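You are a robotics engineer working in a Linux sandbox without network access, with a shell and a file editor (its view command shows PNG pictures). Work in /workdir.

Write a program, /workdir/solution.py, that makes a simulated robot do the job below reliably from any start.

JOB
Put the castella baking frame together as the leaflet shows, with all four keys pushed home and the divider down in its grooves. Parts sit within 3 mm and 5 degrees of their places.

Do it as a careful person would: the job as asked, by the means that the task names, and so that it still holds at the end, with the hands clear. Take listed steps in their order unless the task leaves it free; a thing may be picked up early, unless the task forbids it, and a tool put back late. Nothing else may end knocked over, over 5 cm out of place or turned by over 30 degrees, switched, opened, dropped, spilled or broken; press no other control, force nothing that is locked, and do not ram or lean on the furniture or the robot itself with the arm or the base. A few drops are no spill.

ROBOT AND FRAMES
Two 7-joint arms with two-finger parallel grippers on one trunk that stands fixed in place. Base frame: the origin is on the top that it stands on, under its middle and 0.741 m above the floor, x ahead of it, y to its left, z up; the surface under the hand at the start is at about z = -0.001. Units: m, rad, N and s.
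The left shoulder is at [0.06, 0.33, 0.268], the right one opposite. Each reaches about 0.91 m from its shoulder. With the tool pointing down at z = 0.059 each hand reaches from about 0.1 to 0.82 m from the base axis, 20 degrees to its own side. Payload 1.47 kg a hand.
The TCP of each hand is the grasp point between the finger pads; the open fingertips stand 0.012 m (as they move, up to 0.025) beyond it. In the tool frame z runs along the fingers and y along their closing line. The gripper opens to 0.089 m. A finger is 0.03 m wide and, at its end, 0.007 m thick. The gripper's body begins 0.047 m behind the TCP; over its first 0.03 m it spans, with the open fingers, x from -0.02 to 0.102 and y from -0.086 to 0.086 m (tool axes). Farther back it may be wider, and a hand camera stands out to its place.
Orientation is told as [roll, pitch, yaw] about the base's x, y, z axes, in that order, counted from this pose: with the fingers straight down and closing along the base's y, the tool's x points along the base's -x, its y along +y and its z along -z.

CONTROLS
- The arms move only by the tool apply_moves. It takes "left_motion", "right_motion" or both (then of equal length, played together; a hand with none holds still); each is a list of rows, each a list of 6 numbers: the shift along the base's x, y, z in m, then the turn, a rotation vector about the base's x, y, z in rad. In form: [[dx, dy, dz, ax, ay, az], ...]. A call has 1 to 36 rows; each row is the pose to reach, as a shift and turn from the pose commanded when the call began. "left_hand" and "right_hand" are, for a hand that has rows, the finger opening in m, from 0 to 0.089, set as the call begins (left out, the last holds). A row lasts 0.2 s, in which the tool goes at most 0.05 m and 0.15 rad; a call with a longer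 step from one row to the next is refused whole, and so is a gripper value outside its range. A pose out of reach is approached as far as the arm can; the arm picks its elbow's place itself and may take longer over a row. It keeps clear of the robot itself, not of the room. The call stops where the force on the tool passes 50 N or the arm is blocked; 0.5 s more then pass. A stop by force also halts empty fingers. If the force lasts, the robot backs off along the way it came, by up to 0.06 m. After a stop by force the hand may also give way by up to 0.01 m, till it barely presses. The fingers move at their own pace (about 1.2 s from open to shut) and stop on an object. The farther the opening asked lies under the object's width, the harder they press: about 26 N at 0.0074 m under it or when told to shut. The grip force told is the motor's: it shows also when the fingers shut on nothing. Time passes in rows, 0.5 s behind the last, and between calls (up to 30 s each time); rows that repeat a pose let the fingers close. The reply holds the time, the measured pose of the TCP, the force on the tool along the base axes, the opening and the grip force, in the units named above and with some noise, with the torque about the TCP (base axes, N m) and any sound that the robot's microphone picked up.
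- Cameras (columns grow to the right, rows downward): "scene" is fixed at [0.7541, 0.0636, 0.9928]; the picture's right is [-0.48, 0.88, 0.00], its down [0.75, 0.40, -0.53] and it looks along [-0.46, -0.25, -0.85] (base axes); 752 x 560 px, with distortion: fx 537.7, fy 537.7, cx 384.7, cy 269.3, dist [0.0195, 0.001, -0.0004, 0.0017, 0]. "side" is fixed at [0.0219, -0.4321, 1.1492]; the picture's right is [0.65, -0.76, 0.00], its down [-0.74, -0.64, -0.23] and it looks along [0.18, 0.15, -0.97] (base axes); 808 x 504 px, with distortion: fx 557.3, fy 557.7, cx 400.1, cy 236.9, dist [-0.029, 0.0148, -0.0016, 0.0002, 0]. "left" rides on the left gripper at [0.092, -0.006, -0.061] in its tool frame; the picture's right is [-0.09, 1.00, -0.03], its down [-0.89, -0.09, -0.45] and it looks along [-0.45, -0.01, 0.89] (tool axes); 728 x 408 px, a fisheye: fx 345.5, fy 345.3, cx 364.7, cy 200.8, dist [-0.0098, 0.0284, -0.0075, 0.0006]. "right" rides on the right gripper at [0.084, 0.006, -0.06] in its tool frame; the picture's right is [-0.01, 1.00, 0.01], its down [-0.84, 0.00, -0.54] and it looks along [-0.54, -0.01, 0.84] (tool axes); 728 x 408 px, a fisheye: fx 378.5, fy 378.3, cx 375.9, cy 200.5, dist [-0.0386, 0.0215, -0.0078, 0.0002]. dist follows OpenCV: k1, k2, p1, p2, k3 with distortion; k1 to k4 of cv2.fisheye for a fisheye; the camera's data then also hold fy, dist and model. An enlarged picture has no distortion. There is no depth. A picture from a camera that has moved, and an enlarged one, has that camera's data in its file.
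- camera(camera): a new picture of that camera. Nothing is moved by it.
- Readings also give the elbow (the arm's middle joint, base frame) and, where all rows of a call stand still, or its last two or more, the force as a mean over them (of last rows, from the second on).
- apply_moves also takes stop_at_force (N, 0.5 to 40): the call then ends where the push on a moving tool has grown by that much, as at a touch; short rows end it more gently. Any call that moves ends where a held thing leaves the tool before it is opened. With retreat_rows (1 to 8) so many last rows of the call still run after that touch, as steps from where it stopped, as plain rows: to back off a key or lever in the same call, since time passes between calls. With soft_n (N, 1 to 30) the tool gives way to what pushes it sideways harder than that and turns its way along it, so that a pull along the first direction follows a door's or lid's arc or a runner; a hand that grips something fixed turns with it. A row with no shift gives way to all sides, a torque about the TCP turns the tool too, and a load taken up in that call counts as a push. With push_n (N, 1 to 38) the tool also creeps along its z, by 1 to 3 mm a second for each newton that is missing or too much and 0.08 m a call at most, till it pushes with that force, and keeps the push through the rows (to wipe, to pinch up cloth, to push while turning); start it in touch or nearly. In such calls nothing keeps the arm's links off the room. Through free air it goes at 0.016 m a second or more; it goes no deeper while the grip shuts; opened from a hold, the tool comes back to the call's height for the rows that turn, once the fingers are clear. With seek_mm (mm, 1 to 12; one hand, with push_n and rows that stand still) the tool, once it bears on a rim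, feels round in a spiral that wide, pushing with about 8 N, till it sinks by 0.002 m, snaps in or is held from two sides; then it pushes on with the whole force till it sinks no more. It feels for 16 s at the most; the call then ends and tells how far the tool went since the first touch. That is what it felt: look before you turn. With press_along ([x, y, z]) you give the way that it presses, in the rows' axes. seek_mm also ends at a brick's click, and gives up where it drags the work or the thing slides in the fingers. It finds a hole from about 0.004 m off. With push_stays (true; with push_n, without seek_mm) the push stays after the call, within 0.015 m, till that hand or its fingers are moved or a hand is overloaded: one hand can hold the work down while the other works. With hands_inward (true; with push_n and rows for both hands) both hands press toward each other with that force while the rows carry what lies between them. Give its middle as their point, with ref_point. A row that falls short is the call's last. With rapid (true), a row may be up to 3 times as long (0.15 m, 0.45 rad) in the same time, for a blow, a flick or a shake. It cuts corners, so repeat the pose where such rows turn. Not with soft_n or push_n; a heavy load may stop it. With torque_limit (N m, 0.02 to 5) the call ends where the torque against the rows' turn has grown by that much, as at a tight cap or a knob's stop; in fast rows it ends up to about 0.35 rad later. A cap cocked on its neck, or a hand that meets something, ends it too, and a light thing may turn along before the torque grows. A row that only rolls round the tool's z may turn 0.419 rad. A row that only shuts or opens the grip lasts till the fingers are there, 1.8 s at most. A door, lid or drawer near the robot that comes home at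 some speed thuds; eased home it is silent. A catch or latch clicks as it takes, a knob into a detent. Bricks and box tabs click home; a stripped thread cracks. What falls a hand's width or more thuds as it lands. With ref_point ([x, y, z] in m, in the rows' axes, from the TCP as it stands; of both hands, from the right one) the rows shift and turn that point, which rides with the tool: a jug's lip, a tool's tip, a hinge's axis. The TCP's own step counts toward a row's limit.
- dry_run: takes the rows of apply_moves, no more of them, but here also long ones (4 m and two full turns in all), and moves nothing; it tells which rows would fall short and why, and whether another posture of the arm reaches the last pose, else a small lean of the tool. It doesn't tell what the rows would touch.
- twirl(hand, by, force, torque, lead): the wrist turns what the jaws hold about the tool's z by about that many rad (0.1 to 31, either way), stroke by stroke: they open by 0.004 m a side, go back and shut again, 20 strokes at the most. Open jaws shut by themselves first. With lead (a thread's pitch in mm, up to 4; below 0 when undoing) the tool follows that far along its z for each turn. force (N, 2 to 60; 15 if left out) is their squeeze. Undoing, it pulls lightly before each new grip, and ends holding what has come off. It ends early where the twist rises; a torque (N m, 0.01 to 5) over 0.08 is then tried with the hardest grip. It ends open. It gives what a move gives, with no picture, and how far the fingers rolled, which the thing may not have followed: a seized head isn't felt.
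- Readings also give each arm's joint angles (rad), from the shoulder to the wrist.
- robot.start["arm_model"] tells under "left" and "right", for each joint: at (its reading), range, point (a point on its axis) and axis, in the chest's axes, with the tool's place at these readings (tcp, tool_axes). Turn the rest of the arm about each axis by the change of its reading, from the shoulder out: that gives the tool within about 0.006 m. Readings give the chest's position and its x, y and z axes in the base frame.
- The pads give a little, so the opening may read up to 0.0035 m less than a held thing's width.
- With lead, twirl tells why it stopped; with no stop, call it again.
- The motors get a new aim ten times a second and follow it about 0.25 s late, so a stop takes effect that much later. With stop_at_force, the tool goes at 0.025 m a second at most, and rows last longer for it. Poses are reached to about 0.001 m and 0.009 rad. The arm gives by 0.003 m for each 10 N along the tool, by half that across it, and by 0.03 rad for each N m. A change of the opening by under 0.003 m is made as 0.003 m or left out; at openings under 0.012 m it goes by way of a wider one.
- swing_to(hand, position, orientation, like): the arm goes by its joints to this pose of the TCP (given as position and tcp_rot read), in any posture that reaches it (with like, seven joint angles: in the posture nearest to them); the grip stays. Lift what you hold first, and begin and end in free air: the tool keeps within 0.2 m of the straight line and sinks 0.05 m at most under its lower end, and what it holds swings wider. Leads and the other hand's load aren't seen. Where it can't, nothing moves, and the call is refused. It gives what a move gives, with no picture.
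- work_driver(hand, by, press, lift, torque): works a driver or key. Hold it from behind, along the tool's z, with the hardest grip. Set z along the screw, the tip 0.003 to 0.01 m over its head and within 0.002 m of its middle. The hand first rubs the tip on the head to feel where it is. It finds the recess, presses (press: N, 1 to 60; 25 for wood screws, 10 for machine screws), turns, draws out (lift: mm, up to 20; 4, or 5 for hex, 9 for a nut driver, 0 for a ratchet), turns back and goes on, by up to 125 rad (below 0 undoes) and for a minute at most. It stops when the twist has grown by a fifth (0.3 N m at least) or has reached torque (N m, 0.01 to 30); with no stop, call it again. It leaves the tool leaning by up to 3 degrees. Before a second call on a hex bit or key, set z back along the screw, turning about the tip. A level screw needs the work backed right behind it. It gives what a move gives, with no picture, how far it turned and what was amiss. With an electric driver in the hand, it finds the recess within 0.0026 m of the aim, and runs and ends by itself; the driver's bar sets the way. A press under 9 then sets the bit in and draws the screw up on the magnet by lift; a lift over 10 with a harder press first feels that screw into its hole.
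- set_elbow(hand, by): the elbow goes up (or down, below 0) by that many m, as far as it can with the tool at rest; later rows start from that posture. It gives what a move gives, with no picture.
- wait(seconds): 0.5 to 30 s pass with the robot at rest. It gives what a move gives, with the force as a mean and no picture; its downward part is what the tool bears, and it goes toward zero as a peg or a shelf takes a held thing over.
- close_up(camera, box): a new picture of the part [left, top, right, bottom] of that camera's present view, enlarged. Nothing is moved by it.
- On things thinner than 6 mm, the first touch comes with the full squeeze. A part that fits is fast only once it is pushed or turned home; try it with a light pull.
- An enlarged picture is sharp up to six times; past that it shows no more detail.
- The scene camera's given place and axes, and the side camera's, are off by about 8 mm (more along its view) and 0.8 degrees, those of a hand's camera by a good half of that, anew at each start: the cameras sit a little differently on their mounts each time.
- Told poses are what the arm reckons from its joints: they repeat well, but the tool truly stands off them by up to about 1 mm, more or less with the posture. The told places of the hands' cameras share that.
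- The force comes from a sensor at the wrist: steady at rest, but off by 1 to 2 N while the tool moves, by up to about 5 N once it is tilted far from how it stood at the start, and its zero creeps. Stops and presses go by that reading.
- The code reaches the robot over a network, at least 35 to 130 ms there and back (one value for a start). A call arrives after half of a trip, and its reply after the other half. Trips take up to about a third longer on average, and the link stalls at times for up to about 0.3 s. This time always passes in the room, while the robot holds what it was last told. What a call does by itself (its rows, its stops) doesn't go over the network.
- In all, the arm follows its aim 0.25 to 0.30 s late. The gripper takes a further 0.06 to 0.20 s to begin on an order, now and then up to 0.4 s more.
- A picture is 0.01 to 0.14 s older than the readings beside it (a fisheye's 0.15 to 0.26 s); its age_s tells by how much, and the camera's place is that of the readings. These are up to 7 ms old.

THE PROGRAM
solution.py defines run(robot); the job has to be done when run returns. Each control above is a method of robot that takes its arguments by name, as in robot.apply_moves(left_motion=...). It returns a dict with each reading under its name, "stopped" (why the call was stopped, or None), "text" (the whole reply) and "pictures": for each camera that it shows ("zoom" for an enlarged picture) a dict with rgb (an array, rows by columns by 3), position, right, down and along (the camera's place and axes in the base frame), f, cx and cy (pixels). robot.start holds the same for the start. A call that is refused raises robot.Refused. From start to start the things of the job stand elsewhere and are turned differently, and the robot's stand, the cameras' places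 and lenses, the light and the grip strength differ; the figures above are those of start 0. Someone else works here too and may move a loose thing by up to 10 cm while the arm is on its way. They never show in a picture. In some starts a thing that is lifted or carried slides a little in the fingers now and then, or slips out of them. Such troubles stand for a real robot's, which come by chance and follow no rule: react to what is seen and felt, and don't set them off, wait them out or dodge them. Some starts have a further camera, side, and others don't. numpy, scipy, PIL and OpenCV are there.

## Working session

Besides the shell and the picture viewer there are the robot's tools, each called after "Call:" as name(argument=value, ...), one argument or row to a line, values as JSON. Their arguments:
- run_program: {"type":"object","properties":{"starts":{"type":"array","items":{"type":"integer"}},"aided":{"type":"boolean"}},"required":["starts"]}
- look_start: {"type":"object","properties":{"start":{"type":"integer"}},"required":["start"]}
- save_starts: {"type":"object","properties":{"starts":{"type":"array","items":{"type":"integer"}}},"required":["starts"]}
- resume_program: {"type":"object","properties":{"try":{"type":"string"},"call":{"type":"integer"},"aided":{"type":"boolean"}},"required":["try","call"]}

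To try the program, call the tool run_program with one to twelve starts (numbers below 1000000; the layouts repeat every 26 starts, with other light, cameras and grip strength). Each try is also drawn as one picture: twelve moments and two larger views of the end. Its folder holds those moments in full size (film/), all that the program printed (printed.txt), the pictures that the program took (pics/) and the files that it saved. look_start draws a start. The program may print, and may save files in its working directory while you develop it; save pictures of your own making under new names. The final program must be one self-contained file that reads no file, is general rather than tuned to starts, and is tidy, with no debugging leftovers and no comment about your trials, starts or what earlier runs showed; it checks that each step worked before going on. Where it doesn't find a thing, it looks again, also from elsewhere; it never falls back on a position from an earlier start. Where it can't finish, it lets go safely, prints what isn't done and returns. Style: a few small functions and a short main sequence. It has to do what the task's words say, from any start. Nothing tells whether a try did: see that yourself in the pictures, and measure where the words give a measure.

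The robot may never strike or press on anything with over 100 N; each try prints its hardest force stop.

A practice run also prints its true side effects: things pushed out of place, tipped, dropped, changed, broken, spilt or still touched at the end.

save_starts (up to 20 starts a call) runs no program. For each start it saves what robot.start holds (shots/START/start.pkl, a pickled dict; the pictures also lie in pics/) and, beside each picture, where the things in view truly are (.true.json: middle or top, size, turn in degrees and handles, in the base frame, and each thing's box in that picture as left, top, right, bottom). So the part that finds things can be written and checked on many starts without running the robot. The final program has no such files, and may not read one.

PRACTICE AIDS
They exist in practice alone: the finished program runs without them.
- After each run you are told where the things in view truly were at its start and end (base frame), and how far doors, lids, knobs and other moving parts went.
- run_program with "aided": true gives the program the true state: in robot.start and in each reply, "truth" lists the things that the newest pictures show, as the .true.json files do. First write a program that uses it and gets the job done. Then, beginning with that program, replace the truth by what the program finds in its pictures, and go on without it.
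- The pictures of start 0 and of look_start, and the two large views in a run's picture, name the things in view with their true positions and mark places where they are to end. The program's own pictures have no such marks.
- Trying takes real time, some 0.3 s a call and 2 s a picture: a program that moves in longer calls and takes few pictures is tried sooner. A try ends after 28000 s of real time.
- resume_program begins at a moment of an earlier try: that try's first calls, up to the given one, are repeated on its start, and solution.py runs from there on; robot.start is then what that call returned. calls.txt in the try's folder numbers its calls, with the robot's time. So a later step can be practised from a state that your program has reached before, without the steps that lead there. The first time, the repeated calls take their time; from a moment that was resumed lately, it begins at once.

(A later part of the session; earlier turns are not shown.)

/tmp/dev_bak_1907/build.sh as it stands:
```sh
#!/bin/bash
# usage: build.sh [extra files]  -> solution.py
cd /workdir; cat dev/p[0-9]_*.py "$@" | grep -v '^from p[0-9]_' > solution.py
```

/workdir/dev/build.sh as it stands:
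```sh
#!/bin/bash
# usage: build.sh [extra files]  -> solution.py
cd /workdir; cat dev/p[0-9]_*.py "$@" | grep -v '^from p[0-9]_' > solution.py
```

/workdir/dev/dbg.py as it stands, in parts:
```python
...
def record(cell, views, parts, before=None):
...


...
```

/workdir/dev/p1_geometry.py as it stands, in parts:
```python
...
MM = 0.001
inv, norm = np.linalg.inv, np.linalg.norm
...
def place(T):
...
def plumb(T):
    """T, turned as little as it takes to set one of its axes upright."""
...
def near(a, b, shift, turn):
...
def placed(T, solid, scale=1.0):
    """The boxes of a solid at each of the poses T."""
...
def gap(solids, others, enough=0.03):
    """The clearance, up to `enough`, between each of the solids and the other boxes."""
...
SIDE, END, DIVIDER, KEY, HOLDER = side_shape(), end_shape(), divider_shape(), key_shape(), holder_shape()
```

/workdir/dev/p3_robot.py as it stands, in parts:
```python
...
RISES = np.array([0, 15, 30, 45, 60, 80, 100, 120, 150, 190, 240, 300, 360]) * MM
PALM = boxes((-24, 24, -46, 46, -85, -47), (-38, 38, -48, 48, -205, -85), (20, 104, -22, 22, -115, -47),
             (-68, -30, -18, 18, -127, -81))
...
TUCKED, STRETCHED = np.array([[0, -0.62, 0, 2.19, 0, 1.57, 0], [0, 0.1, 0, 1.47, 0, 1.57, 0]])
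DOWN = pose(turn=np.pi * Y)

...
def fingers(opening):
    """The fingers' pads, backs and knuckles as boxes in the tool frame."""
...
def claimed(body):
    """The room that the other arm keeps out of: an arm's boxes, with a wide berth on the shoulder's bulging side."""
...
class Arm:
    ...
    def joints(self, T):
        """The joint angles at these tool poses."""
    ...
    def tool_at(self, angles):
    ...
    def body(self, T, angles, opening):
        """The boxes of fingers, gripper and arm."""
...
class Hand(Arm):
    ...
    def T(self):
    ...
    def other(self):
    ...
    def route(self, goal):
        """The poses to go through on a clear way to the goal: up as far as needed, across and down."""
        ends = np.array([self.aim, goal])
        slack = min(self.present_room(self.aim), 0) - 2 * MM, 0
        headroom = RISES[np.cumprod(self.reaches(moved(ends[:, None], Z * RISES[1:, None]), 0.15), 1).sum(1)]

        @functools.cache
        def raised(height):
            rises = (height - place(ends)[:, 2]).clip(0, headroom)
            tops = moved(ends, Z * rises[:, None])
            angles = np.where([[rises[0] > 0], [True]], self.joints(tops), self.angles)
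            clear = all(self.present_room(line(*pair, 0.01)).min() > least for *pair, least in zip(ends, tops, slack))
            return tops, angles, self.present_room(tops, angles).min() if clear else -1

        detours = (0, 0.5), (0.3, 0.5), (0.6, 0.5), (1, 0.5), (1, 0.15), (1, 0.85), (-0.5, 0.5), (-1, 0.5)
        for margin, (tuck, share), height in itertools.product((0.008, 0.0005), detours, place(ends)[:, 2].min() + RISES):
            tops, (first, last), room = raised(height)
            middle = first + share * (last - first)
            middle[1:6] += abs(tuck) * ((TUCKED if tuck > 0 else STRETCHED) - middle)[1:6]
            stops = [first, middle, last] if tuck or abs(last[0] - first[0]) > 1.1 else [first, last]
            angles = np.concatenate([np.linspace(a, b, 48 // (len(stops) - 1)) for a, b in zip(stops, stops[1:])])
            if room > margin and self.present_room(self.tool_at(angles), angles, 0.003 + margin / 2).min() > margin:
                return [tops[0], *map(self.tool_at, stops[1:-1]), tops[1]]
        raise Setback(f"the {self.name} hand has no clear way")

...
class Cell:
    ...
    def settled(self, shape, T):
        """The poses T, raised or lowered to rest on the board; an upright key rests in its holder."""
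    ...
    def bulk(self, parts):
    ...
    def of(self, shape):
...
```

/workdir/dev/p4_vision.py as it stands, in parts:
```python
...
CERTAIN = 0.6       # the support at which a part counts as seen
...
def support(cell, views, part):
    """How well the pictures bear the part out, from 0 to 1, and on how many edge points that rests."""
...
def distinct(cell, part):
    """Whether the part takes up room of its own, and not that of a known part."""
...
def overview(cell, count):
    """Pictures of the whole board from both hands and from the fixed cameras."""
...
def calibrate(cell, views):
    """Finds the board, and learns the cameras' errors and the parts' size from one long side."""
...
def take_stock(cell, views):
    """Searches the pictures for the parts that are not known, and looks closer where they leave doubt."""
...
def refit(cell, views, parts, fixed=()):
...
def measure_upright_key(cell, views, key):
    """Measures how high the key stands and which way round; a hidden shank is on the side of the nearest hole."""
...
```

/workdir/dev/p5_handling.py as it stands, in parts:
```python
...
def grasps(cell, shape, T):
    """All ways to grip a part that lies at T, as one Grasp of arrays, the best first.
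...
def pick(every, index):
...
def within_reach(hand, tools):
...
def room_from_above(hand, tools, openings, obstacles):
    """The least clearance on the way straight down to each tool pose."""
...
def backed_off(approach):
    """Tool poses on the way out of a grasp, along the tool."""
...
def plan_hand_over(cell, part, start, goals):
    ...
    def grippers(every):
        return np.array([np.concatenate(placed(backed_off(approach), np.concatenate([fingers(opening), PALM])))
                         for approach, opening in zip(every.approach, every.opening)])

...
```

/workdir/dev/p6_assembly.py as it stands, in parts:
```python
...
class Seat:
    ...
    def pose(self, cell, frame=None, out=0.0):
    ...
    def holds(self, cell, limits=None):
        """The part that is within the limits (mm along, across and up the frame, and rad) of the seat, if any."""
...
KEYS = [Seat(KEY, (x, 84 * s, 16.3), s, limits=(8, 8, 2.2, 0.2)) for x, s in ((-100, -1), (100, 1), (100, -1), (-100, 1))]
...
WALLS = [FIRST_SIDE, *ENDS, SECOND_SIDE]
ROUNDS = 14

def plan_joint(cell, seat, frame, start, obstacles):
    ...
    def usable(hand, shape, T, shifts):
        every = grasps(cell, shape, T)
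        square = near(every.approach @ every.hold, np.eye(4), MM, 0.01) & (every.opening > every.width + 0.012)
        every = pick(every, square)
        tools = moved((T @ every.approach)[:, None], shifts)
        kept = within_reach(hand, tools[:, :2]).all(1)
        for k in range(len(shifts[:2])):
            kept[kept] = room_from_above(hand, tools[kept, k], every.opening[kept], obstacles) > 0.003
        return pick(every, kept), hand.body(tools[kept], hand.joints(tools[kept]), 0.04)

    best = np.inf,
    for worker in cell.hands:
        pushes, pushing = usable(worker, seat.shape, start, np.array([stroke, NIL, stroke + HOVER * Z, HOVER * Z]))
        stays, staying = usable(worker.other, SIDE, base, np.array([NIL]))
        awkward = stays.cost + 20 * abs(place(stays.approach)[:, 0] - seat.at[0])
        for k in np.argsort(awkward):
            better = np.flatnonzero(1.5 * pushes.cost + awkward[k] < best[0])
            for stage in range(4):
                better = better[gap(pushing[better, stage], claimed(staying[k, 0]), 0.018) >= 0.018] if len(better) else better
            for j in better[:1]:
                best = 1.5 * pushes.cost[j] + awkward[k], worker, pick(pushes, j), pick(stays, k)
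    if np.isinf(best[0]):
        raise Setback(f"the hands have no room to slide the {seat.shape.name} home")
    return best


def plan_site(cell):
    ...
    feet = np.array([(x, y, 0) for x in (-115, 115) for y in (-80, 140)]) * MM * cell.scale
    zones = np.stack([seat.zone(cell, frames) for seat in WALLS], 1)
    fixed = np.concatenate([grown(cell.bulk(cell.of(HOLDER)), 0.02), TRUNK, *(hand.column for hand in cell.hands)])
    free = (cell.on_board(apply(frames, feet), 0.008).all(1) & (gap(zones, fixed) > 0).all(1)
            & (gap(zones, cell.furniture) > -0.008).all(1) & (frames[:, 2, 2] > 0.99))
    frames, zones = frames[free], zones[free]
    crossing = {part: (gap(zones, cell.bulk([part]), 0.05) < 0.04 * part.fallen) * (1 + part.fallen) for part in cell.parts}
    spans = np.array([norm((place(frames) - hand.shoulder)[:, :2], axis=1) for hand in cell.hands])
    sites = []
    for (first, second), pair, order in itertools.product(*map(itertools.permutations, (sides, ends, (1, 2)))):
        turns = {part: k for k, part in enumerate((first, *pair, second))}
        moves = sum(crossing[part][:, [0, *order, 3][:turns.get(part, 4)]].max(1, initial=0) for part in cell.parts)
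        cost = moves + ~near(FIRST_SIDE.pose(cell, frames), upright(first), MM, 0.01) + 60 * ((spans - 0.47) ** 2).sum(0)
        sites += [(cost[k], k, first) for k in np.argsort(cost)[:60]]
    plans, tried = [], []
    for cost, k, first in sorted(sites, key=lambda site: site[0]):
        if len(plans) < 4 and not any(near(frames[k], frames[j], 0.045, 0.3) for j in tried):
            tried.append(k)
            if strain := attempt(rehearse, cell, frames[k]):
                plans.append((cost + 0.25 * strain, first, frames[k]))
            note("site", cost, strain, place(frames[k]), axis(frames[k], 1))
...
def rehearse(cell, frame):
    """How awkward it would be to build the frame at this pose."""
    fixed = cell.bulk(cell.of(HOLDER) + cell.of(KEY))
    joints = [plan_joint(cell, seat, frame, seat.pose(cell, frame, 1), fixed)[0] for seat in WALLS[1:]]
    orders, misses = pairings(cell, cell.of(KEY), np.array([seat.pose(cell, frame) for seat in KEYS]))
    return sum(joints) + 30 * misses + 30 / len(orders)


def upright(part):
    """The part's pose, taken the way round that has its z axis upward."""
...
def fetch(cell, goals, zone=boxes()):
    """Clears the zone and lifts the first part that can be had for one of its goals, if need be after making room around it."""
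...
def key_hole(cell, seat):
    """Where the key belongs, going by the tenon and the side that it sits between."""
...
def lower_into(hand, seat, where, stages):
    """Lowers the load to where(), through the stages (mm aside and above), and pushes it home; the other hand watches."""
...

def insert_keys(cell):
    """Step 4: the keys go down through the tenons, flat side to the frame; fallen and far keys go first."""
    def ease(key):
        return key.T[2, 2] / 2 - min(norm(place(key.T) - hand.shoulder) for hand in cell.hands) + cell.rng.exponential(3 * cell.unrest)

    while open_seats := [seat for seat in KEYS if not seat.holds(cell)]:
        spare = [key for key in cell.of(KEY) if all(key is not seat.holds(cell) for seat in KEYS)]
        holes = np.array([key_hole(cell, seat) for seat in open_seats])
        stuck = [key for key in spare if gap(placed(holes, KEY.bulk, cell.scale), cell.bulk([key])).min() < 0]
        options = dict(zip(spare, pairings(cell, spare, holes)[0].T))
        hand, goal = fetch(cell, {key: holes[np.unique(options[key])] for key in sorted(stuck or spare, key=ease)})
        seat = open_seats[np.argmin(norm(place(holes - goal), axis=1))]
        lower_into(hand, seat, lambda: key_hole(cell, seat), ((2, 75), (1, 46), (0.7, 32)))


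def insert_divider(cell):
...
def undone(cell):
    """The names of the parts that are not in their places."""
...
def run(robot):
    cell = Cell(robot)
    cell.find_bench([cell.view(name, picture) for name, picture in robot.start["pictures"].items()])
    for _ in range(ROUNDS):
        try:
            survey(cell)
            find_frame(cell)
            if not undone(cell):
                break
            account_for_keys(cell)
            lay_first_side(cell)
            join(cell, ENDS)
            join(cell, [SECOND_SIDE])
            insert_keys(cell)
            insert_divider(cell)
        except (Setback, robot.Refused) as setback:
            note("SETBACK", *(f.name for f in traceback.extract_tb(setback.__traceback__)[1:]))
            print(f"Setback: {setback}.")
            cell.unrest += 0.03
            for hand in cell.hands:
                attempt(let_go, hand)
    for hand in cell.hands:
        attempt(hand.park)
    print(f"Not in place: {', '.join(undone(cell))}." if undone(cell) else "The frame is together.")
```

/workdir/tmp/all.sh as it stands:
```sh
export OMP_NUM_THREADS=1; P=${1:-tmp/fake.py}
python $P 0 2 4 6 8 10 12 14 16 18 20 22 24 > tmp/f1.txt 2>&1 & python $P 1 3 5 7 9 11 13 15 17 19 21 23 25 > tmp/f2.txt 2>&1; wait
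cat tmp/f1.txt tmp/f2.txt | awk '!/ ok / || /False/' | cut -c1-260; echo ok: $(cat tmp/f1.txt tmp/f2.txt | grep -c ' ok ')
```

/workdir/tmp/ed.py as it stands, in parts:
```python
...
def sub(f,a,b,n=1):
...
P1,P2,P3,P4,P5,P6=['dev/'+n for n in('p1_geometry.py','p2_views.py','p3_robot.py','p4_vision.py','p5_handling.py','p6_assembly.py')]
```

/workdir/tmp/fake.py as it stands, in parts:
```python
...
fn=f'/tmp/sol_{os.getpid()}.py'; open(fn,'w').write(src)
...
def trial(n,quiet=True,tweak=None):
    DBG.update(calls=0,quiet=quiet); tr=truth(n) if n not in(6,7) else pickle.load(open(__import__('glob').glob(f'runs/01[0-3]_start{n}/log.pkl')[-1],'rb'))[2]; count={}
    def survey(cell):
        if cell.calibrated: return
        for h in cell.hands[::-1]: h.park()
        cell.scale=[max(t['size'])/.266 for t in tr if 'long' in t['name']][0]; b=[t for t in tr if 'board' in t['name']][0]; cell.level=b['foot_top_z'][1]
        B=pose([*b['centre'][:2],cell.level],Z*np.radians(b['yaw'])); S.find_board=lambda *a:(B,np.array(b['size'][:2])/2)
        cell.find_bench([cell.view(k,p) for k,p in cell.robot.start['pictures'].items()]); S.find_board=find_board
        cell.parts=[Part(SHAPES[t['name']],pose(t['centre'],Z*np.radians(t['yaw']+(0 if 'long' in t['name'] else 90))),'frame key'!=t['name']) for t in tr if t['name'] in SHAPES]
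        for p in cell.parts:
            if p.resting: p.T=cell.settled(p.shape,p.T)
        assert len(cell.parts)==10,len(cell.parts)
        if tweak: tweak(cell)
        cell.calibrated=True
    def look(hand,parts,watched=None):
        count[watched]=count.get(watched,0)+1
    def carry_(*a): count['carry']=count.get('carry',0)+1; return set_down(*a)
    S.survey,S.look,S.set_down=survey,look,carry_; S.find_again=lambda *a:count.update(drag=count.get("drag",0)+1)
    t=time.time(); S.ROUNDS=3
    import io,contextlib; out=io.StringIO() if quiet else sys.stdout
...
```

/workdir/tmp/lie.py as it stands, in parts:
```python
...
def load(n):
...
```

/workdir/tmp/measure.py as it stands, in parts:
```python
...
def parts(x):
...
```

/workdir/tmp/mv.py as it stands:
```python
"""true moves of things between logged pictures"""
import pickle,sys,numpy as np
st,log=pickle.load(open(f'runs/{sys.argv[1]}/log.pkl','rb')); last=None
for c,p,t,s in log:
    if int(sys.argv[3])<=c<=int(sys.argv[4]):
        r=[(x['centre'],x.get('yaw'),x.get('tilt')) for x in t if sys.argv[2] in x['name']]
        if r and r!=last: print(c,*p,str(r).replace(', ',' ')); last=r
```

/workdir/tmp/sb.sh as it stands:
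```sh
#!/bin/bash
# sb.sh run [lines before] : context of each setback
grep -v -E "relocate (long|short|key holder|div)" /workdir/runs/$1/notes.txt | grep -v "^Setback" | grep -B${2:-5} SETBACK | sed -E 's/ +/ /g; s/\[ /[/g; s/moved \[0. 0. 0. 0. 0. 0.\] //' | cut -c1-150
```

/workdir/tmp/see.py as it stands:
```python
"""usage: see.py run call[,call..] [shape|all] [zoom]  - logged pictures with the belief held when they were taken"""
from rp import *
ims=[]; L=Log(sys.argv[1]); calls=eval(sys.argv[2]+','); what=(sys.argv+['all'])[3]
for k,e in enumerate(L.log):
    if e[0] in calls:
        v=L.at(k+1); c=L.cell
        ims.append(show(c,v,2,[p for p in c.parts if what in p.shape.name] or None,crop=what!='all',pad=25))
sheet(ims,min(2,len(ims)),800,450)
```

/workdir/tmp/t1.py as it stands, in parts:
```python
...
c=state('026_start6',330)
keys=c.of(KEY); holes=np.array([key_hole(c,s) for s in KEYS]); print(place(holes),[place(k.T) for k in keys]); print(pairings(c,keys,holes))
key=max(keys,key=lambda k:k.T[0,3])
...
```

```bash
cd /workdir; python - <<'E'
import pickle
st,log=pickle.load(open('runs/026_start8/log.pkl','rb'))
print([e[0] for e in log if 690<e[0]<725 or 793<e[0]<810 or e[0]>865])
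E
grep "#720 STOP" runs/026_start8/notes.txt; sed -n 680,700p runs/026_start8/calls.txt | tr '\n' ';'
```

```text
[695, 697, 702, 704, 707, 713, 718, 798, 800, 805, 807, 872]
#720 STOP apply_moves stopped in row 2 (left hand): the force on the tool changed by as much as was asked (hand on the other arm); the commanded pose now lies on the row's line, as far along as the tool got
680 1533.4 s swing_to;681 1533.6 s camera;682 1535.8 s swing_to;683 1538.1 s swing_to;684 1538.2 s camera;685 1538.4 s camera;686 1559.8 s apply_moves;687 1561.9 s swing_to;688 1564.7 s swing_to;689 1567.9 s apply_moves;690 1570.4 s apply_moves;691 1571.3 s apply_moves;692 1573.6 s apply_moves;693 1575.7 s apply_moves;694 1578.2 s swing_to;695 1578.3 s camera;696 1584.6 s swing_to;697 1584.8 s camera;698 1587.0 s swing_to;699 1589.4 s swing_to;700 1591.6 s swing_to;
```

```bash
cd /workdir; python tmp/see.py 026_start8 697,718,800,872
```

```text
(no output)
```

View /workdir/tmp/a.jpg

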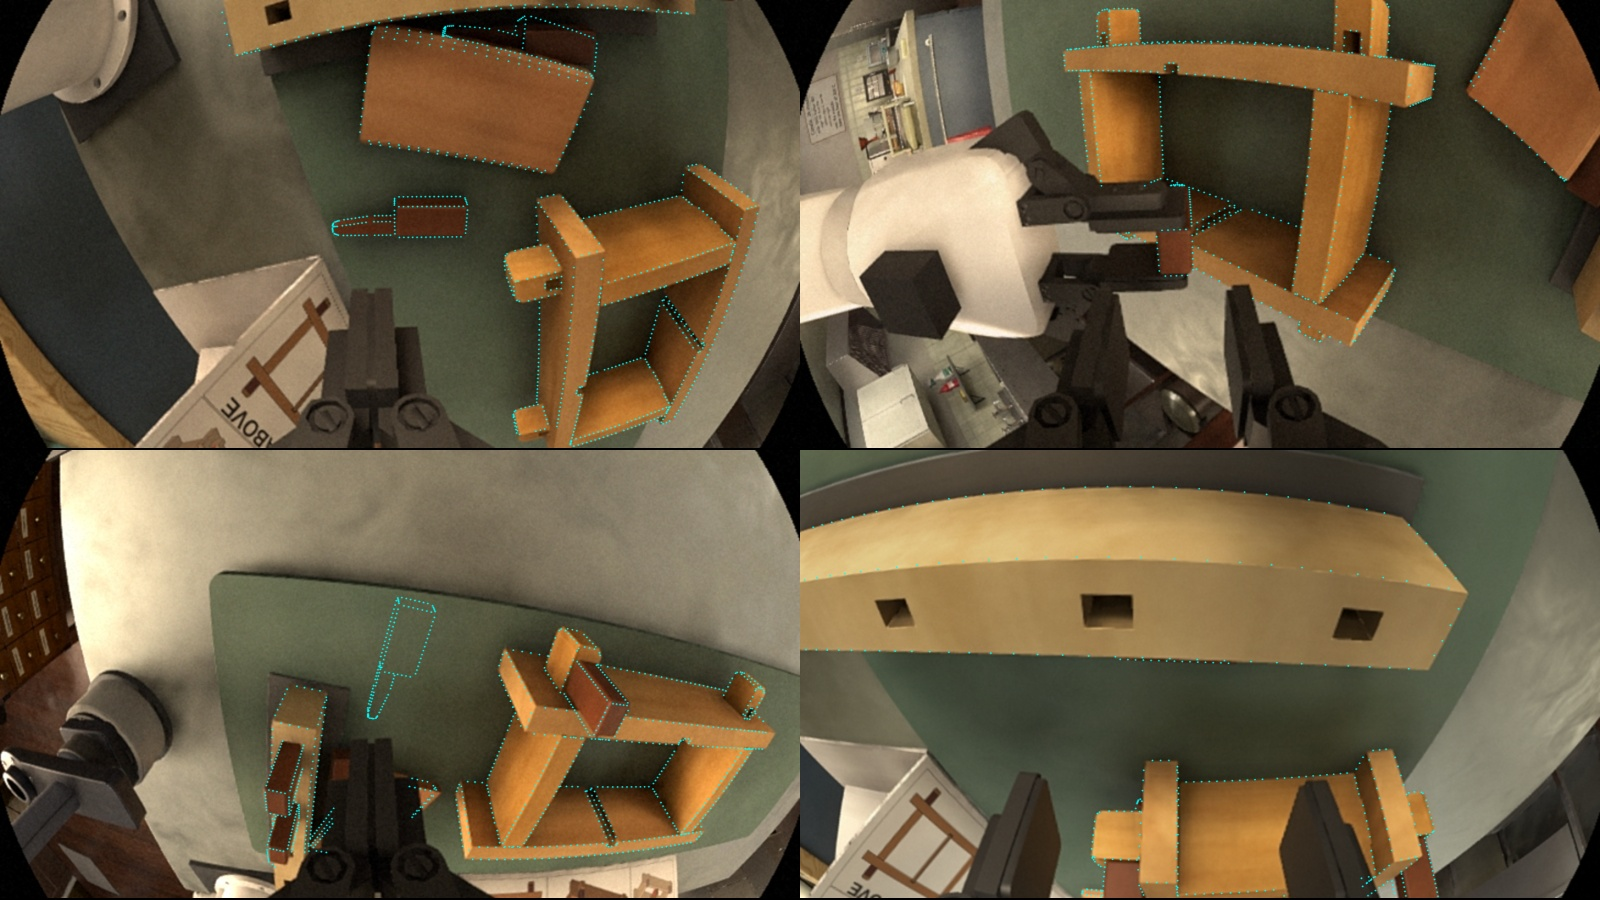

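```bash
cd /workdir; bash tmp/sb.sh 026_start16 5; grep -E "found key|drag|again|hand over" runs/026_start16/notes.txt | sed -E 's/ +/ /g' | cut -c1-140; bash tmp/sb.sh 026_start17 4; python tmp/mv.py 026_start16 'frame key' 0 330 | cut -c1-170 | awk 'NF>18' | head -12
```

```text
#111 joint right 7.26 [0.02 0. 0.03] [0. 0. -1.] [-0.01 0. 0.03] [0.3 0. -0.96]
#115 look left 1 pic 31 view [0. 0. 0. 0. 0. 0.]
#115 long side moved [0.9 -0.5 0. 0. 0. -1.6] sup 0.86/120 err [1.2 -0.5 0.1 0.4 0. ]
#115 short end moved [1. -1. 0. 0. 0. -1.6] sup 0.91/152 err [1.4 -1.1 0.1 -0.5 0. ]
#115 short end moved [1. -0.6 0. 0. 0. 1.4] sup 0.95/189 err [1.1 -1. 0.1 -0.4 0. ]
#115 SETBACK join slide_home study look
--
#219 key moved [-0.2 -1.2 0.2 19.3 3.8 0.5] sup 0.99/84 err [0.4 -1.2 0.6 -0.4 45. ]
#222 relocate key [0.79 0.76]
#222 look right 1 pic 54 view [0. 0. 0. 0. 0. 0.]
#222 key moved [-0.5 0.5 -0.2 -17. 13.6 2.5] sup 0.92/81 err [0. -0.6 -0.3 -0.4 45. ]
#224 STOP apply_moves stopped in row 1 (right hand): the force on the tool changed by as much as was asked (hand on the other arm); the commanded pose
#224 SETBACK insert_keys fetch lift hand_over take
--
#422 seated [0.22 0.01 0.23 9.23 -2.34 -25.39]
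#422 lift key right 2.12 0.031 [0.01 0. 0.04] [-0.3 0. -0.96]
#426 relocate key [0.06 0.18 0.27]
#426 look right 1 pic 97 view [0. 0. 0. 0. 0. 0.]
#426 key moved [24.6 -29.4 0. 0. -0. 106.4] sup 0.49/69 err [60.6 -193.6 38.9 85.8 90. ]
#426 SETBACK insert_keys fetch lift take_up take look
#27 found key holder [ 0.19 -0.11 0.02] [0. 0.01 1. ] 0.657
#27 found key [ 0.18 -0.02 0.05] [0. 0. 1.] 0.842
#27 found key [ 0.17 -0.11 0.05] [0. 0. 1.] 0.807
#27 found key [ 0.17 -0.07 0.05] [0. 0. 1.] 0.759
#27 found key [ 0.17 -0.2 0.05] [0. 0. 1.] 0.717
#137 found key holder [ 0.19 -0.11 0.03] [0. 0. 1.] 0.88
#137 found key [ 0.13 -0.01 0.01] [0. 1. 0.] 0.811
#137 found key [ 0.18 -0.2 0.05] [ 0.02 -0.1 0.99] 0.806
#206 hand over [ 0.7 -0.02 0.08] [0. 0. 0.04] [ 0. 0. -1.]
#260 found key [ 0.13 -0.19 0.01] [ 0. -1. 0.] 0.802
#260 hand over [ 0.64 -0.01 0.08] [0. 0. 0.04] [ 0. 0. -1.]
#296 drag key right [0. 0.08 0. ] [-0.01 -0.43 -0.9 ]
#319 again key [-0.44 2.18 0. 0. 0. -0.06] 0.853 [ 0.2 -0.5 -1. 180.1 91. ]
#319 drag key right [0. 0.07 0. ] [-0.01 -0.43 -0.9 ]
#342 again key [ 2.92 29.17 0. 0. -0. -368.55] 0.829 [ 0.9 -0.1 -1. 180. 91. ]
#363 drag key left [0. 0.15 0. ] [-0. -0. -1.]
#384 again key [ -2.81 -179.41 0. 0. 0. 365.25] 0.858 [ 0.9 -0.8 -1. 179.9 91. ]
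#384 hand over [ 0.64 -0.01 0.08] [0. 0. 0.05] [ 0. 0. -1.]
#451 found key [0.14 0.05 0.01] [ 0. -1. 0.] 0.871
#451 hand over [ 0.7 -0.02 0.08] [0. 0. 0.04] [ 0. 0. -1.]
#282 long side moved [-0.4 0.4 0. 0. 0. -2.2] sup 0.88/239 err [0.3 -0.1 -1.5 0.2 0. ]
#282 short end moved [-0.8 0.2 0. 0. 0. -4.7] sup 0.89/189 err [-0.6 0.1 -1.5 -0.4 0. ]
#282 short end moved [-0.8 -0. 0. 0. 0. -1.4] sup 0.56/168 err [0.3 -0.6 -1.5 0.2 0. ]
#282 divider moved [0.1 0.2 1.5 -0.8 -13.1 -3. ] sup 0.81/178 err [0.5 -0. -0.6 -0. 0. ]
#282 SETBACK insert_divider lower_into look
4 left [([0.176 -0.196 0.049] -4.0 5) ([0.173 -0.114 0.05] -5.0 2) ([0.167 -0.071 0.049] 11.0 4) ([0.184 -0.02 0.05] 4.0 0)]
70 left [([0.176 -0.196 0.049] -5.0 5) ([0.173 -0.114 0.05] -5.0 2) ([0.167 -0.071 0.049] 11.0 4) ([0.184 -0.02 0.05] 4.0 0)]
76 left [([0.176 -0.196 0.049] -5.0 5) ([0.173 -0.114 0.05] -5.0 2) ([0.167 -0.071 0.049] 10.0 4) ([0.184 -0.02 0.05] 4.0 0)]
98 right [([0.176 -0.196 0.049] -6.0 6) ([0.173 -0.114 0.05] -5.0 2) ([0.13 -0.008 0.01] 107.0 90) ([0.184 -0.02 0.05] 4.0 0)]
148 right [([0.176 -0.195 0.049] -6.0 6) ([0.173 -0.114 0.05] -5.0 2) ([0.13 -0.008 0.01] 107.0 90) ([0.184 -0.02 0.05] 4.0 0)]
162 right [([0.176 -0.195 0.049] -7.0 6) ([0.173 -0.114 0.05] -5.0 2) ([0.13 -0.008 0.01] 107.0 90) ([0.184 -0.02 0.05] 4.0 0)]
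181 left [([0.175 -0.195 0.049] -7.0 7) ([0.173 -0.114 0.05] -5.0 2) ([0.13 -0.008 0.01] 107.0 90) ([0.184 -0.02 0.05] 4.0 0)]
189 right [([0.175 -0.195 0.049] -8.0 7) ([0.172 -0.114 0.05] -5.0 2) ([0.13 -0.008 0.01] 107.0 90) ([0.184 -0.02 0.05] 4.0 0)]
206 right [([0.134 -0.193 0.011] -180.0 91) ([0.172 -0.114 0.05] -5.0 3) ([0.13 -0.008 0.01] 107.0 90) ([0.184 -0.02 0.05] 4.0 0)]
219 left [([0.134 -0.193 0.011] -179.0 91) ([0.172 -0.114 0.05] -5.0 3) ([0.698 -0.016 0.075] -91.0 45) ([0.184 -0.02 0.05] 4.0 0)]
222 right [([0.134 -0.193 0.011] -179.0 91) ([0.172 -0.114 0.05] -5.0 3) ([0.698 -0.016 0.076] -91.0 45) ([0.184 -0.02 0.05] 4.0 0)]
231 left [([0.134 -0.193 0.011] -179.0 91) ([0.172 -0.114 0.05] -5.0 3) ([0.653 -0.016 0.041] 84.0 89) ([0.184 -0.02 0.05] 4.0 0)]
```

```bash
cd /workdir; cat > tmp/e.py <<'E'
from ed import *
sub(P5,'''        return np.array([np.concatenate(placed(backed_off(approach), np.concatenate([fingers(opening), PALM])))
                         for approach, opening in zip(every.approach, every.opening)])''',
'''        return np.array([np.concatenate([*placed(backed_off(approach), np.concatenate([fingers(opening), PALM])),
                                         placed(approach, fingers(width))]) for approach, _, width, opening, _ in zip(*every)])''')
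fn(P6,'pairings','''
def pairings(cell, holes):
    """The least awkward ways to share the holes out among the keys, and how awkward they are."""
    keys, every = cell.of(KEY), grasps(cell, KEY, holes[0])
    starts, puts = np.array([key.T for key in keys])[:, None], holes[:, None] @ every.approach
    effort = np.where(near(starts, holes, 0.012, 0.25), -5, 30)
    for hand in cell.hands:
        taking = within_reach(hand, starts @ every.approach) | np.c_[[key.fallen for key in keys]]
        putting = within_reach(hand, puts)
        putting[putting] = room_from_above(hand, puts[putting], np.full(putting.sum(), 0.04), hand.other.parked) > 0.015
        effort = np.minimum(effort, np.where(taking[:, None] & putting, every.cost, np.inf).min(2))
    orders = np.array(list(itertools.permutations(range(len(holes)))))
    efforts = effort[np.arange(len(keys)), orders].sum(1)
    return orders[efforts < efforts.min() + 1], efforts.min()
''')
sub(P6,'''    orders, misses = pairings(cell, cell.of(KEY), np.array([seat.pose(cell, frame) for seat in KEYS]))
    return sum(joints) + 30 * misses + 30 / len(orders)''','''    return sum(joints) + pairings(cell, np.array([seat.pose(cell, frame) for seat in KEYS]))[1]''')
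fn(P6,'insert_keys','''
def insert_keys(cell):
    """Step 4: the keys go down through the tenons, flat side to the frame; fallen and far keys go first."""
    def ease(key):
        return key.T[2, 2] / 2 - min(norm(place(key.T) - hand.shoulder) for hand in cell.hands) + cell.rng.exponential(3 * cell.unrest)

    while vacant := [k for k, seat in enumerate(KEYS) if not seat.holds(cell)]:
        holes = np.array([key_hole(cell, seat) for seat in KEYS])
        goals = {key: holes[np.intersect1d(options, vacant)] for key, options in zip(cell.of(KEY), pairings(cell, holes)[0].T)}
        spare = sorted((key for key in goals if len(goals[key])), key=ease)
        stuck = [key for key in spare if gap(placed(holes[vacant], KEY.bulk, cell.scale), cell.bulk([key])).min() < 0]
        hand, goal = fetch(cell, {key: goals[key] for key in stuck or spare})
        seat = KEYS[np.argmin(norm(place(holes - goal), axis=1))]
        lower_into(hand, seat, lambda: key_hole(cell, seat), ((2, 75), (1, 46), (0.7, 32)))
''')
sub(P6,'ROUNDS = 14','PATIENCE = 12       # how many rounds may start with equally many parts left')
sub(P6,'''    for _ in range(ROUNDS):
        try:''','''    rounds = collections.Counter()
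    while rounds[left := len(undone(cell))] < PATIENCE:
        cell.unrest = 0.04 * rounds[left]
        rounds[left] += 1
        try:''')
sub(P6,'''            cell.unrest += 0.03
''','')
sub(P6,'''    sites = []
''','''    crowding = -12 * gap(zones, cell.bulk(cell.of(HOLDER) + cell.of(DIVIDER)), 0.08).min(1).clip(0)
    drawbacks, sites = crowding + 60 * ((spans - 0.47) ** 2).sum(0), []
''')
sub(P6,"upright(first), MM, 0.01) + 60 * ((spans - 0.47) ** 2).sum(0)","upright(first), MM, 0.01) + drawbacks")
fn(P4,'survey','''
def confirm(cell, views):
    """Fits the known parts anew, and forgets those that are not clearly seen."""
    for part in cell.parts:
        part.resting &= bool(near(part.T, plumb(part.T), MM, 0.002))
    refit(cell, views, cell.parts)
    record(cell, views, cell.parts)
    scores, cell.parts = {part: support(cell, views, part)[0] for part in cell.parts}, []
    for part in sorted(scores, key=scores.get, reverse=True):
        if scores[part] > CERTAIN + 0.08 and distinct(cell, part):
            cell.parts.append(part)


def survey(cell):
    """Finds out where every part is."""
    views = overview(cell, 4 if cell.calibrated else 5)
    if cell.calibrated:
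        confirm(cell, views)
        take_stock(cell, views)
    else:
        calibrate(cell, views)
    for part in cell.parts:
        flat = cell.settled(part.shape, plumb(part.T))
        if part.shape is KEY and part.T[2, 2] > 0.99:
            measure_upright_key(cell, views, part)
        elif near(part.T, flat, 1.5 * MM, 0.02):
            part.T = flat
        part.resting = True
''')
E
PYTHONPATH=$PYTHONPATH:tmp python tmp/e.py; sed -i 's/S.ROUNDS=3/S.PATIENCE=3/' tmp/fake.py; cp tmp/f1.txt tmp/o1.txt; cp tmp/f2.txt tmp/o2.txt; bash tmp/all.sh; for f in o f; do cat tmp/${f}1.txt tmp/${f}2.txt | sort -n | sed -E "s/.*'carry': ([0-9]+).*/\1/" | tr '\n' ' '; echo; done; python tmp/fake.py 6 -v | grep -E "site|lift key"; python tmp/cont.py 026_start6 330 | grep lift
```

```text
ok: 26
4 4 4 4 4 4 4 4 4 4 4 4 4 4 4 3 4 4 4 3 3 4 4 4 4 4 
4 4 4 4 4 4 4 4 5 4 4 4 4 4 4 3 4 4 4 3 3 4 4 4 4 4 
#3 site 0.472 31.3 [0.38 0.08 0.04] [-0.26  0.97  0.  ]
#3 site 0.641 33.5 [0.32 0.07 0.04] [-0.26  0.97  0.  ]
#3 site 0.704 30.8 [0.44 0.1  0.04] [-0.26  0.97  0.  ]
#3 site 1.07 34.6 [0.26 0.05 0.04] [-0.26  0.97  0.  ]
#134 lift key left 3.43 0.0402 [ 0.   -0.01  0.05] [ 0.    0.3  -0.96]
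#150 lift key left 2.77 0.0322 [-0.01  0.    0.05] [ 0.3   0.   -0.96]
#169 lift key left 2.77 0.0322 [-0.01  0.    0.05] [ 0.3   0.   -0.96]
#186 lift key left 3.85 0.0322 [-0.01  0.    0.05] [ 0.52  0.   -0.85]Traceback (most recent call last):
  File "/workdir/tmp/cont.py", line 34, in <module>
    rest(state(sys.argv[1],int(sys.argv[2])))
    ~~~~^^^^^^^^^^^^^^^^^^^^^^^^^^^^^^^^^^^^^
  File "/workdir/tmp/cont.py", line 13, in rest
    find_frame(c); lay_first_side(c); join(c,ENDS); join(c,[SECOND_SIDE]); insert_keys(c); insert_divider(c)
                                                                           ~~~~~~~~~~~^^^
  File "/tmp/sol_8613.py", line 1820, in insert_keys
    hand, goal = fetch(cell, {key: goals[key] for key in stuck or spare})
                 ~~~~~^^^^^^^^^^^^^^^^^^^^^^^^^^^^^^^^^^^^^^^^^^^^^^^^^^^
  File "/tmp/sol_8613.py", line 1657, in fetch
    raise Setback(f"there is no way to get the {part.shape.name} to its place")
S.Setback: there is no way to get the key to its place
```

```bash
cd /workdir; cat > tmp/e.py <<'E'
from ed import *
fn(P6,'pairings','''
def pairings(cell, holes):
    """The least awkward ways to share the holes out among the keys, and how awkward they are."""
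    def awkward(hand, poses):
        tools = poses[:, None] @ every.approach
        usable = within_reach(hand, tools)
        room = np.zeros(usable.shape)
        room[usable] = room_from_above(hand, tools[usable], np.full(usable.sum(), 0.04), hand.other.parked)
        return every.cost / 2 + 0.04 / room.clip(1e-6)

    every, starts = grasps(cell, KEY, holes[0]), np.array([key.T for key in cell.of(KEY)])
    effort = np.where(near(starts[:, None], holes, 0.012, 0.25), -5, 30)
    for hand in cell.hands:
        taking = awkward(hand, starts) * (starts[:, 2, 2:3] > 0.9)
        effort = np.minimum(effort, (taking[:, None] + awkward(hand, holes)).min(2))
    orders = np.array(list(itertools.permutations(range(len(holes)))))
    efforts = effort[np.arange(len(starts)), orders].sum(1)
    return orders[efforts < efforts.min() + 1], efforts.min()
''')
E
PYTHONPATH=$PYTHONPATH:tmp python tmp/e.py; python tmp/fake.py 6 -v | grep -E "site|lift key"; python tmp/cont.py 026_start6 330 2>&1| grep -E "lift|Setb"; python tmp/cont.py 026_start6 255 2>&1 | cut -c1-200 | head -12;  python tmp/cont.py 026_start6 47 2>&1 | grep -E "site|lift key|Setb|no clear"
```

```text
#3 site 0.472 45.8 [0.38 0.08 0.04] [-0.26  0.97  0.  ]
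#3 site 0.641 48.7 [0.32 0.07 0.04] [-0.26  0.97  0.  ]
#3 site 0.704 45.4 [0.44 0.1  0.04] [-0.26  0.97  0.  ]
#3 site 1.07 51.7 [0.26 0.05 0.04] [-0.26  0.97  0.  ]
#134 lift key left 3.43 0.0402 [ 0.   -0.01  0.05] [ 0.    0.3  -0.96]
#150 lift key left 3.85 0.0322 [-0.01  0.    0.05] [ 0.52  0.   -0.85]
#169 lift key left 2.77 0.0322 [-0.01  0.    0.05] [ 0.3   0.   -0.96]
#186 lift key left 1.66 0.0322 [0.   0.   0.05] [ 0.  0. -1.]
#0 lift key right 2.33 0.0321 [0.   0.   0.05] [ 0.  0. -1.]
#17 lift key left 1.66 0.0321 [0.   0.   0.05] [ 0.  0. -1.]
#35 lift divider left 1.31 0.0281 [0.   0.   0.03] [ 0.  0. -1.]
#0 lift key right 1.66 0.0321 [0.   0.   0.05] [ 0.  0. -1.]
#6 grip key 0.0121 0.0141 [ 0.2 -1.8 -0.3]
#10 aim True [0. 0. 0. 0. 0. 0.]
#14 pushed [ 0.    0.   -3.03  0.    0.   -0.  ] [ 0.2 -1.8 -0.3]
#16 seated [0. 0. 0. 0. 0. 0.]
#16 lift key left 1.66 0.0321 [0.   0.   0.05] [ 0.  0. -1.]
#22 grip key 0.0121 0.0141 [-0.4  0.1  0.1]
#27 aim True [0. 0. 0. 0. 0. 0.]
#31 pushed [ 0.   -0.   -3.03 -0.   -0.   -0.  ] [-0.4  0.1  0.1]
#33 seated [0. 0. 0. 0. 0. 0.]
#33 lift divider left 1.31 0.0281 [0.   0.   0.03] [ 0.  0. -1.]
#40 grip divider 0.0081 0.0101 [-0.4  0.1  0.1]
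#0 site 0.44 53.3 [0.38 0.08 0.04] [-0.27  0.96  0.  ]
#0 site 0.594 63.6 [0.32 0.06 0.04] [-0.27  0.96  0.  ]
#0 site 0.69 48.3 [0.44 0.1  0.04] [-0.27  0.96  0.  ]
#0 site 1.02 74.7 [0.27 0.05 0.04] [-0.27  0.96  0.  ]
the right hand has no clear way
```

```bash
cd /workdir; python tmp/cont.py 026_start6 47 2>&1 | grep -B5 -A8 "no clear" | cut -c1-220
```

```text
#14 lift short end right 1.79 0.0362 [0.   0.   0.03] [ 0.  0. -1.]
#21 grip short end 0.0162 0.0182 [ 0.1 -0.5 -0.4]
#26 set down [ 0.  0. -0. -0. -0. -0.]
#28 joint right 10.1 [0.   0.   0.02] [ 0.72  0.   -0.7 ] [0.03 0.   0.03] [-0.3   0.   -0.96]
#35 grip long side 0.0162 0.0182 [-0.3  0.  -0.3]
the right hand has no clear way
right [-1.   -0.6  -0.    2.1  -0.    1.64  0.  ] [ 0.9   0.21  0.    2.25  1.39  0.63 -2.11] [ 0.22 -0.58  0.39] [0.32 0.14 0.12] [0.51 0.51 0.   1.82 0.24 1.04 0.64]
0 0 0.5 other 30 30 30 30 30 30 30 30 30 30 30 10 -29 -47 -8 19 box 10
0 1 0.5 other 30 30 30 30 30 30 30 30 30 30 30 30 10 -27 -21 19 box 10
0 -1 0.5 other 30 30 30 30 30 30 30 30 30 30 30 6 -53 -81 -26 19 box 10
0.08 0 0.5 other 30 30 30 30 30 30 30 30 30 30 30 30 -7 -50 -60 -16 box 10
0.08 1 0.5 other 30 30 30 30 30 30 30 30 30 30 30 30 22 -16 -44 -16 box 10
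0.08 -1 0.5 other 30 30 30 30 30 30 30 30 30 30 30 30 -20 -70 -70 -16 box 10
0.15 0 0.5 other 30 30 30 30 30 30 30 30 30 30 30 30 -3 -31 -61 -62 box 10
```

```bash
cd /workdir; cat > tmp/e.py <<'E'
from ed import *
sub(P3,'''        detours = (0, 0.5), (0.3, 0.5), (0.6, 0.5), (1, 0.5), (1, 0.15), (1, 0.85), (-0.5, 0.5), (-1, 0.5)
        for margin, (tuck, share), height in itertools.product((0.008, 0.0005), detours, place(ends)[:, 2].min() + RISES):
            tops, (first, last), room = raised(height)
            middle = first + share * (last - first)
            middle[1:6] += abs(tuck) * ((TUCKED if tuck > 0 else STRETCHED) - middle)[1:6]
            stops = [first, middle, last] if tuck or abs(last[0] - first[0]) > 1.1 else [first, last]
''','''        for margin, (tuck, share, spin), height in itertools.product((0.008, 0.0005), DETOURS, place(ends)[:, 2].min() + RISES):
            tops, (first, last), room = raised(height)
            middle = first + np.r_[[share] * 6, spin] * (last - first)
            middle[1:6] += abs(tuck) * ((TUCKED if tuck > 0 else STRETCHED) - middle)[1:6]
            stops = [first, middle, last] if tuck or spin != share or abs(last[0] - first[0]) > 1.1 else [first, last]
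''')
sub(P3,'''DOWN = pose''','''# Ways round: how far the arm folds (or stretches) at a stop on the way, and how much of the way and of the spin is done by then.
DETOURS = [(0, 0.5, 0.5), (0.3, 0.5, 0.5), (0.6, 0.5, 0.5), (1, 0.5, 0.5), (1, 0.15, 0.15), (1, 0.85, 0.85),
           (0, 0.5, 1), (0, 0.5, 0), (0.6, 0.7, 1), (0.6, 0.3, 0), (-0.5, 0.5, 0.5), (-1, 0.5, 0.5)]
DOWN = pose''')
E
PYTHONPATH=$PYTHONPATH:tmp python tmp/e.py; python tmp/cont.py 026_start6 47 2>&1 | grep -E "joint|lift key|Setb|no clear"; 
cat > tmp/allc.sh <<'E'
# continue kinematically from the first survey of every logged run given
export OMP_NUM_THREADS=1
one(){ n=$(grep -m1 " site " runs/$1/notes.txt | sed -E 's/#([0-9]+).*/\1/'); echo "$1 $(python tmp/cont.py $1 $n 2>&1 | grep -E "Setback:|no clear|cannot|Error|seated" | tail -1 | cut -c1-60)"; }
export -f one; printf '%s\n' "$@" | xargs -P2 -I{} bash -c 'one {}' | grep -v seated; echo done
E
bash tmp/allc.sh $(ls runs | grep -E "^02[146]")
```

```text
#28 joint right 10.1 [0.   0.   0.02] [ 0.72  0.   -0.7 ] [0.03 0.   0.03] [-0.3   0.   -0.96]
the right hand has no clear way
026_start6 the right hand has no clear way
done
```

```bash
cd /workdir; cat > tmp/e.py <<'E'
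from ed import *
sub(P3,'np.r_[[share] * 6, spin]','np.r_[sweep, [share] * 6]')
sub(P3,'(tuck, share, spin)','(tuck, sweep, share)')
sub(P3,'spin != share','sweep != share')
sub(P3,"and how much of the way and of the spin is done by then.","and how much of its sweep and of the rest is done.")
sub(P6,'''        return pick(every, kept), hand.body(tools[kept], hand.joints(tools[kept]), 0.04)
''','''        angles = hand.joints(tools[kept])
        angles = np.concatenate([angles, angles[:, -1:] - np.c_[[0.12, 0.25]] * np.eye(7)[0]], 1)      # swinging in from its side
        return pick(every, kept), hand.body(hand.tool_at(angles), angles, 0.04)
''')
sub(P6,'''            for stage in range(4):
                better = better[gap(pushing[better, stage], claimed(staying[k, 0]), 0.018) >= 0.018] if len(better) else better
''','''            for stage in range(pushing.shape[1]):
                better = better[gap(pushing[better, stage], claimed(staying[k, 0]), 0.018) >= 0.018] if len(better) else better
''')
E
PYTHONPATH=$PYTHONPATH:tmp python tmp/e.py; python tmp/cont.py 026_start6 47 2>&1 | grep -E "site|joint|lift key|Setb|no clear|Error"; bash tmp/all.sh;  bash tmp/allc.sh $(ls runs | grep -E "^02[146]")
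```

```text
#0 site 0.44 55 [0.38 0.08 0.04] [-0.27  0.96  0.  ]
#0 site 0.594 65.2 [0.32 0.06 0.04] [-0.27  0.96  0.  ]
#0 site 0.69 49.8 [0.44 0.1  0.04] [-0.27  0.96  0.  ]
#0 site 1.02 None [0.27 0.05 0.04] [-0.27  0.96  0.  ]
#0 site 1.04 54.7 [0.41 0.13 0.04] [-0.27  0.96  0.  ]
#28 joint right 11.1 [-0.01  0.    0.02] [ 0.52  0.   -0.85] [0.08 0.   0.02] [-0.52  0.   -0.85]
#62 joint left 7.08 [0.   0.   0.03] [ 0.  0. -1.] [-0.01  0.    0.03] [ 0.3   0.   -0.96]
#97 joint left 5.9 [-0.07  0.    0.03] [ 0.  0. -1.] [0.   0.   0.03] [ 0.  0. -1.]
#120 lift key left 2.51 0.0321 [0.01 0.   0.04] [-0.52  0.   -0.85]
#137 lift key left 3.84 0.0321 [-0.01  0.    0.05] [ 0.52  0.   -0.85]
#156 lift key left 2.12 0.0321 [0.01 0.   0.05] [-0.3   0.   -0.96]
#175 lift key left 1.66 0.0321 [0.   0.   0.05] [ 0.  0. -1.]
ok: 26
done
```

```bash
cd /workdir; dev/build.sh dev/dbg.py; df -h . | tail -1; du -sh runs; for d in runs/01[0-9]_start{0,1,2,3,4,5,8,9,10,11,13,14,19,20,23} runs/02[0-3]_*; do rm -rf $d/pics; done; du -sh runs
```

```text
/dev/vda        252G  8.4G   73G  11% /
6.8G	runs
5.8G	runs
```

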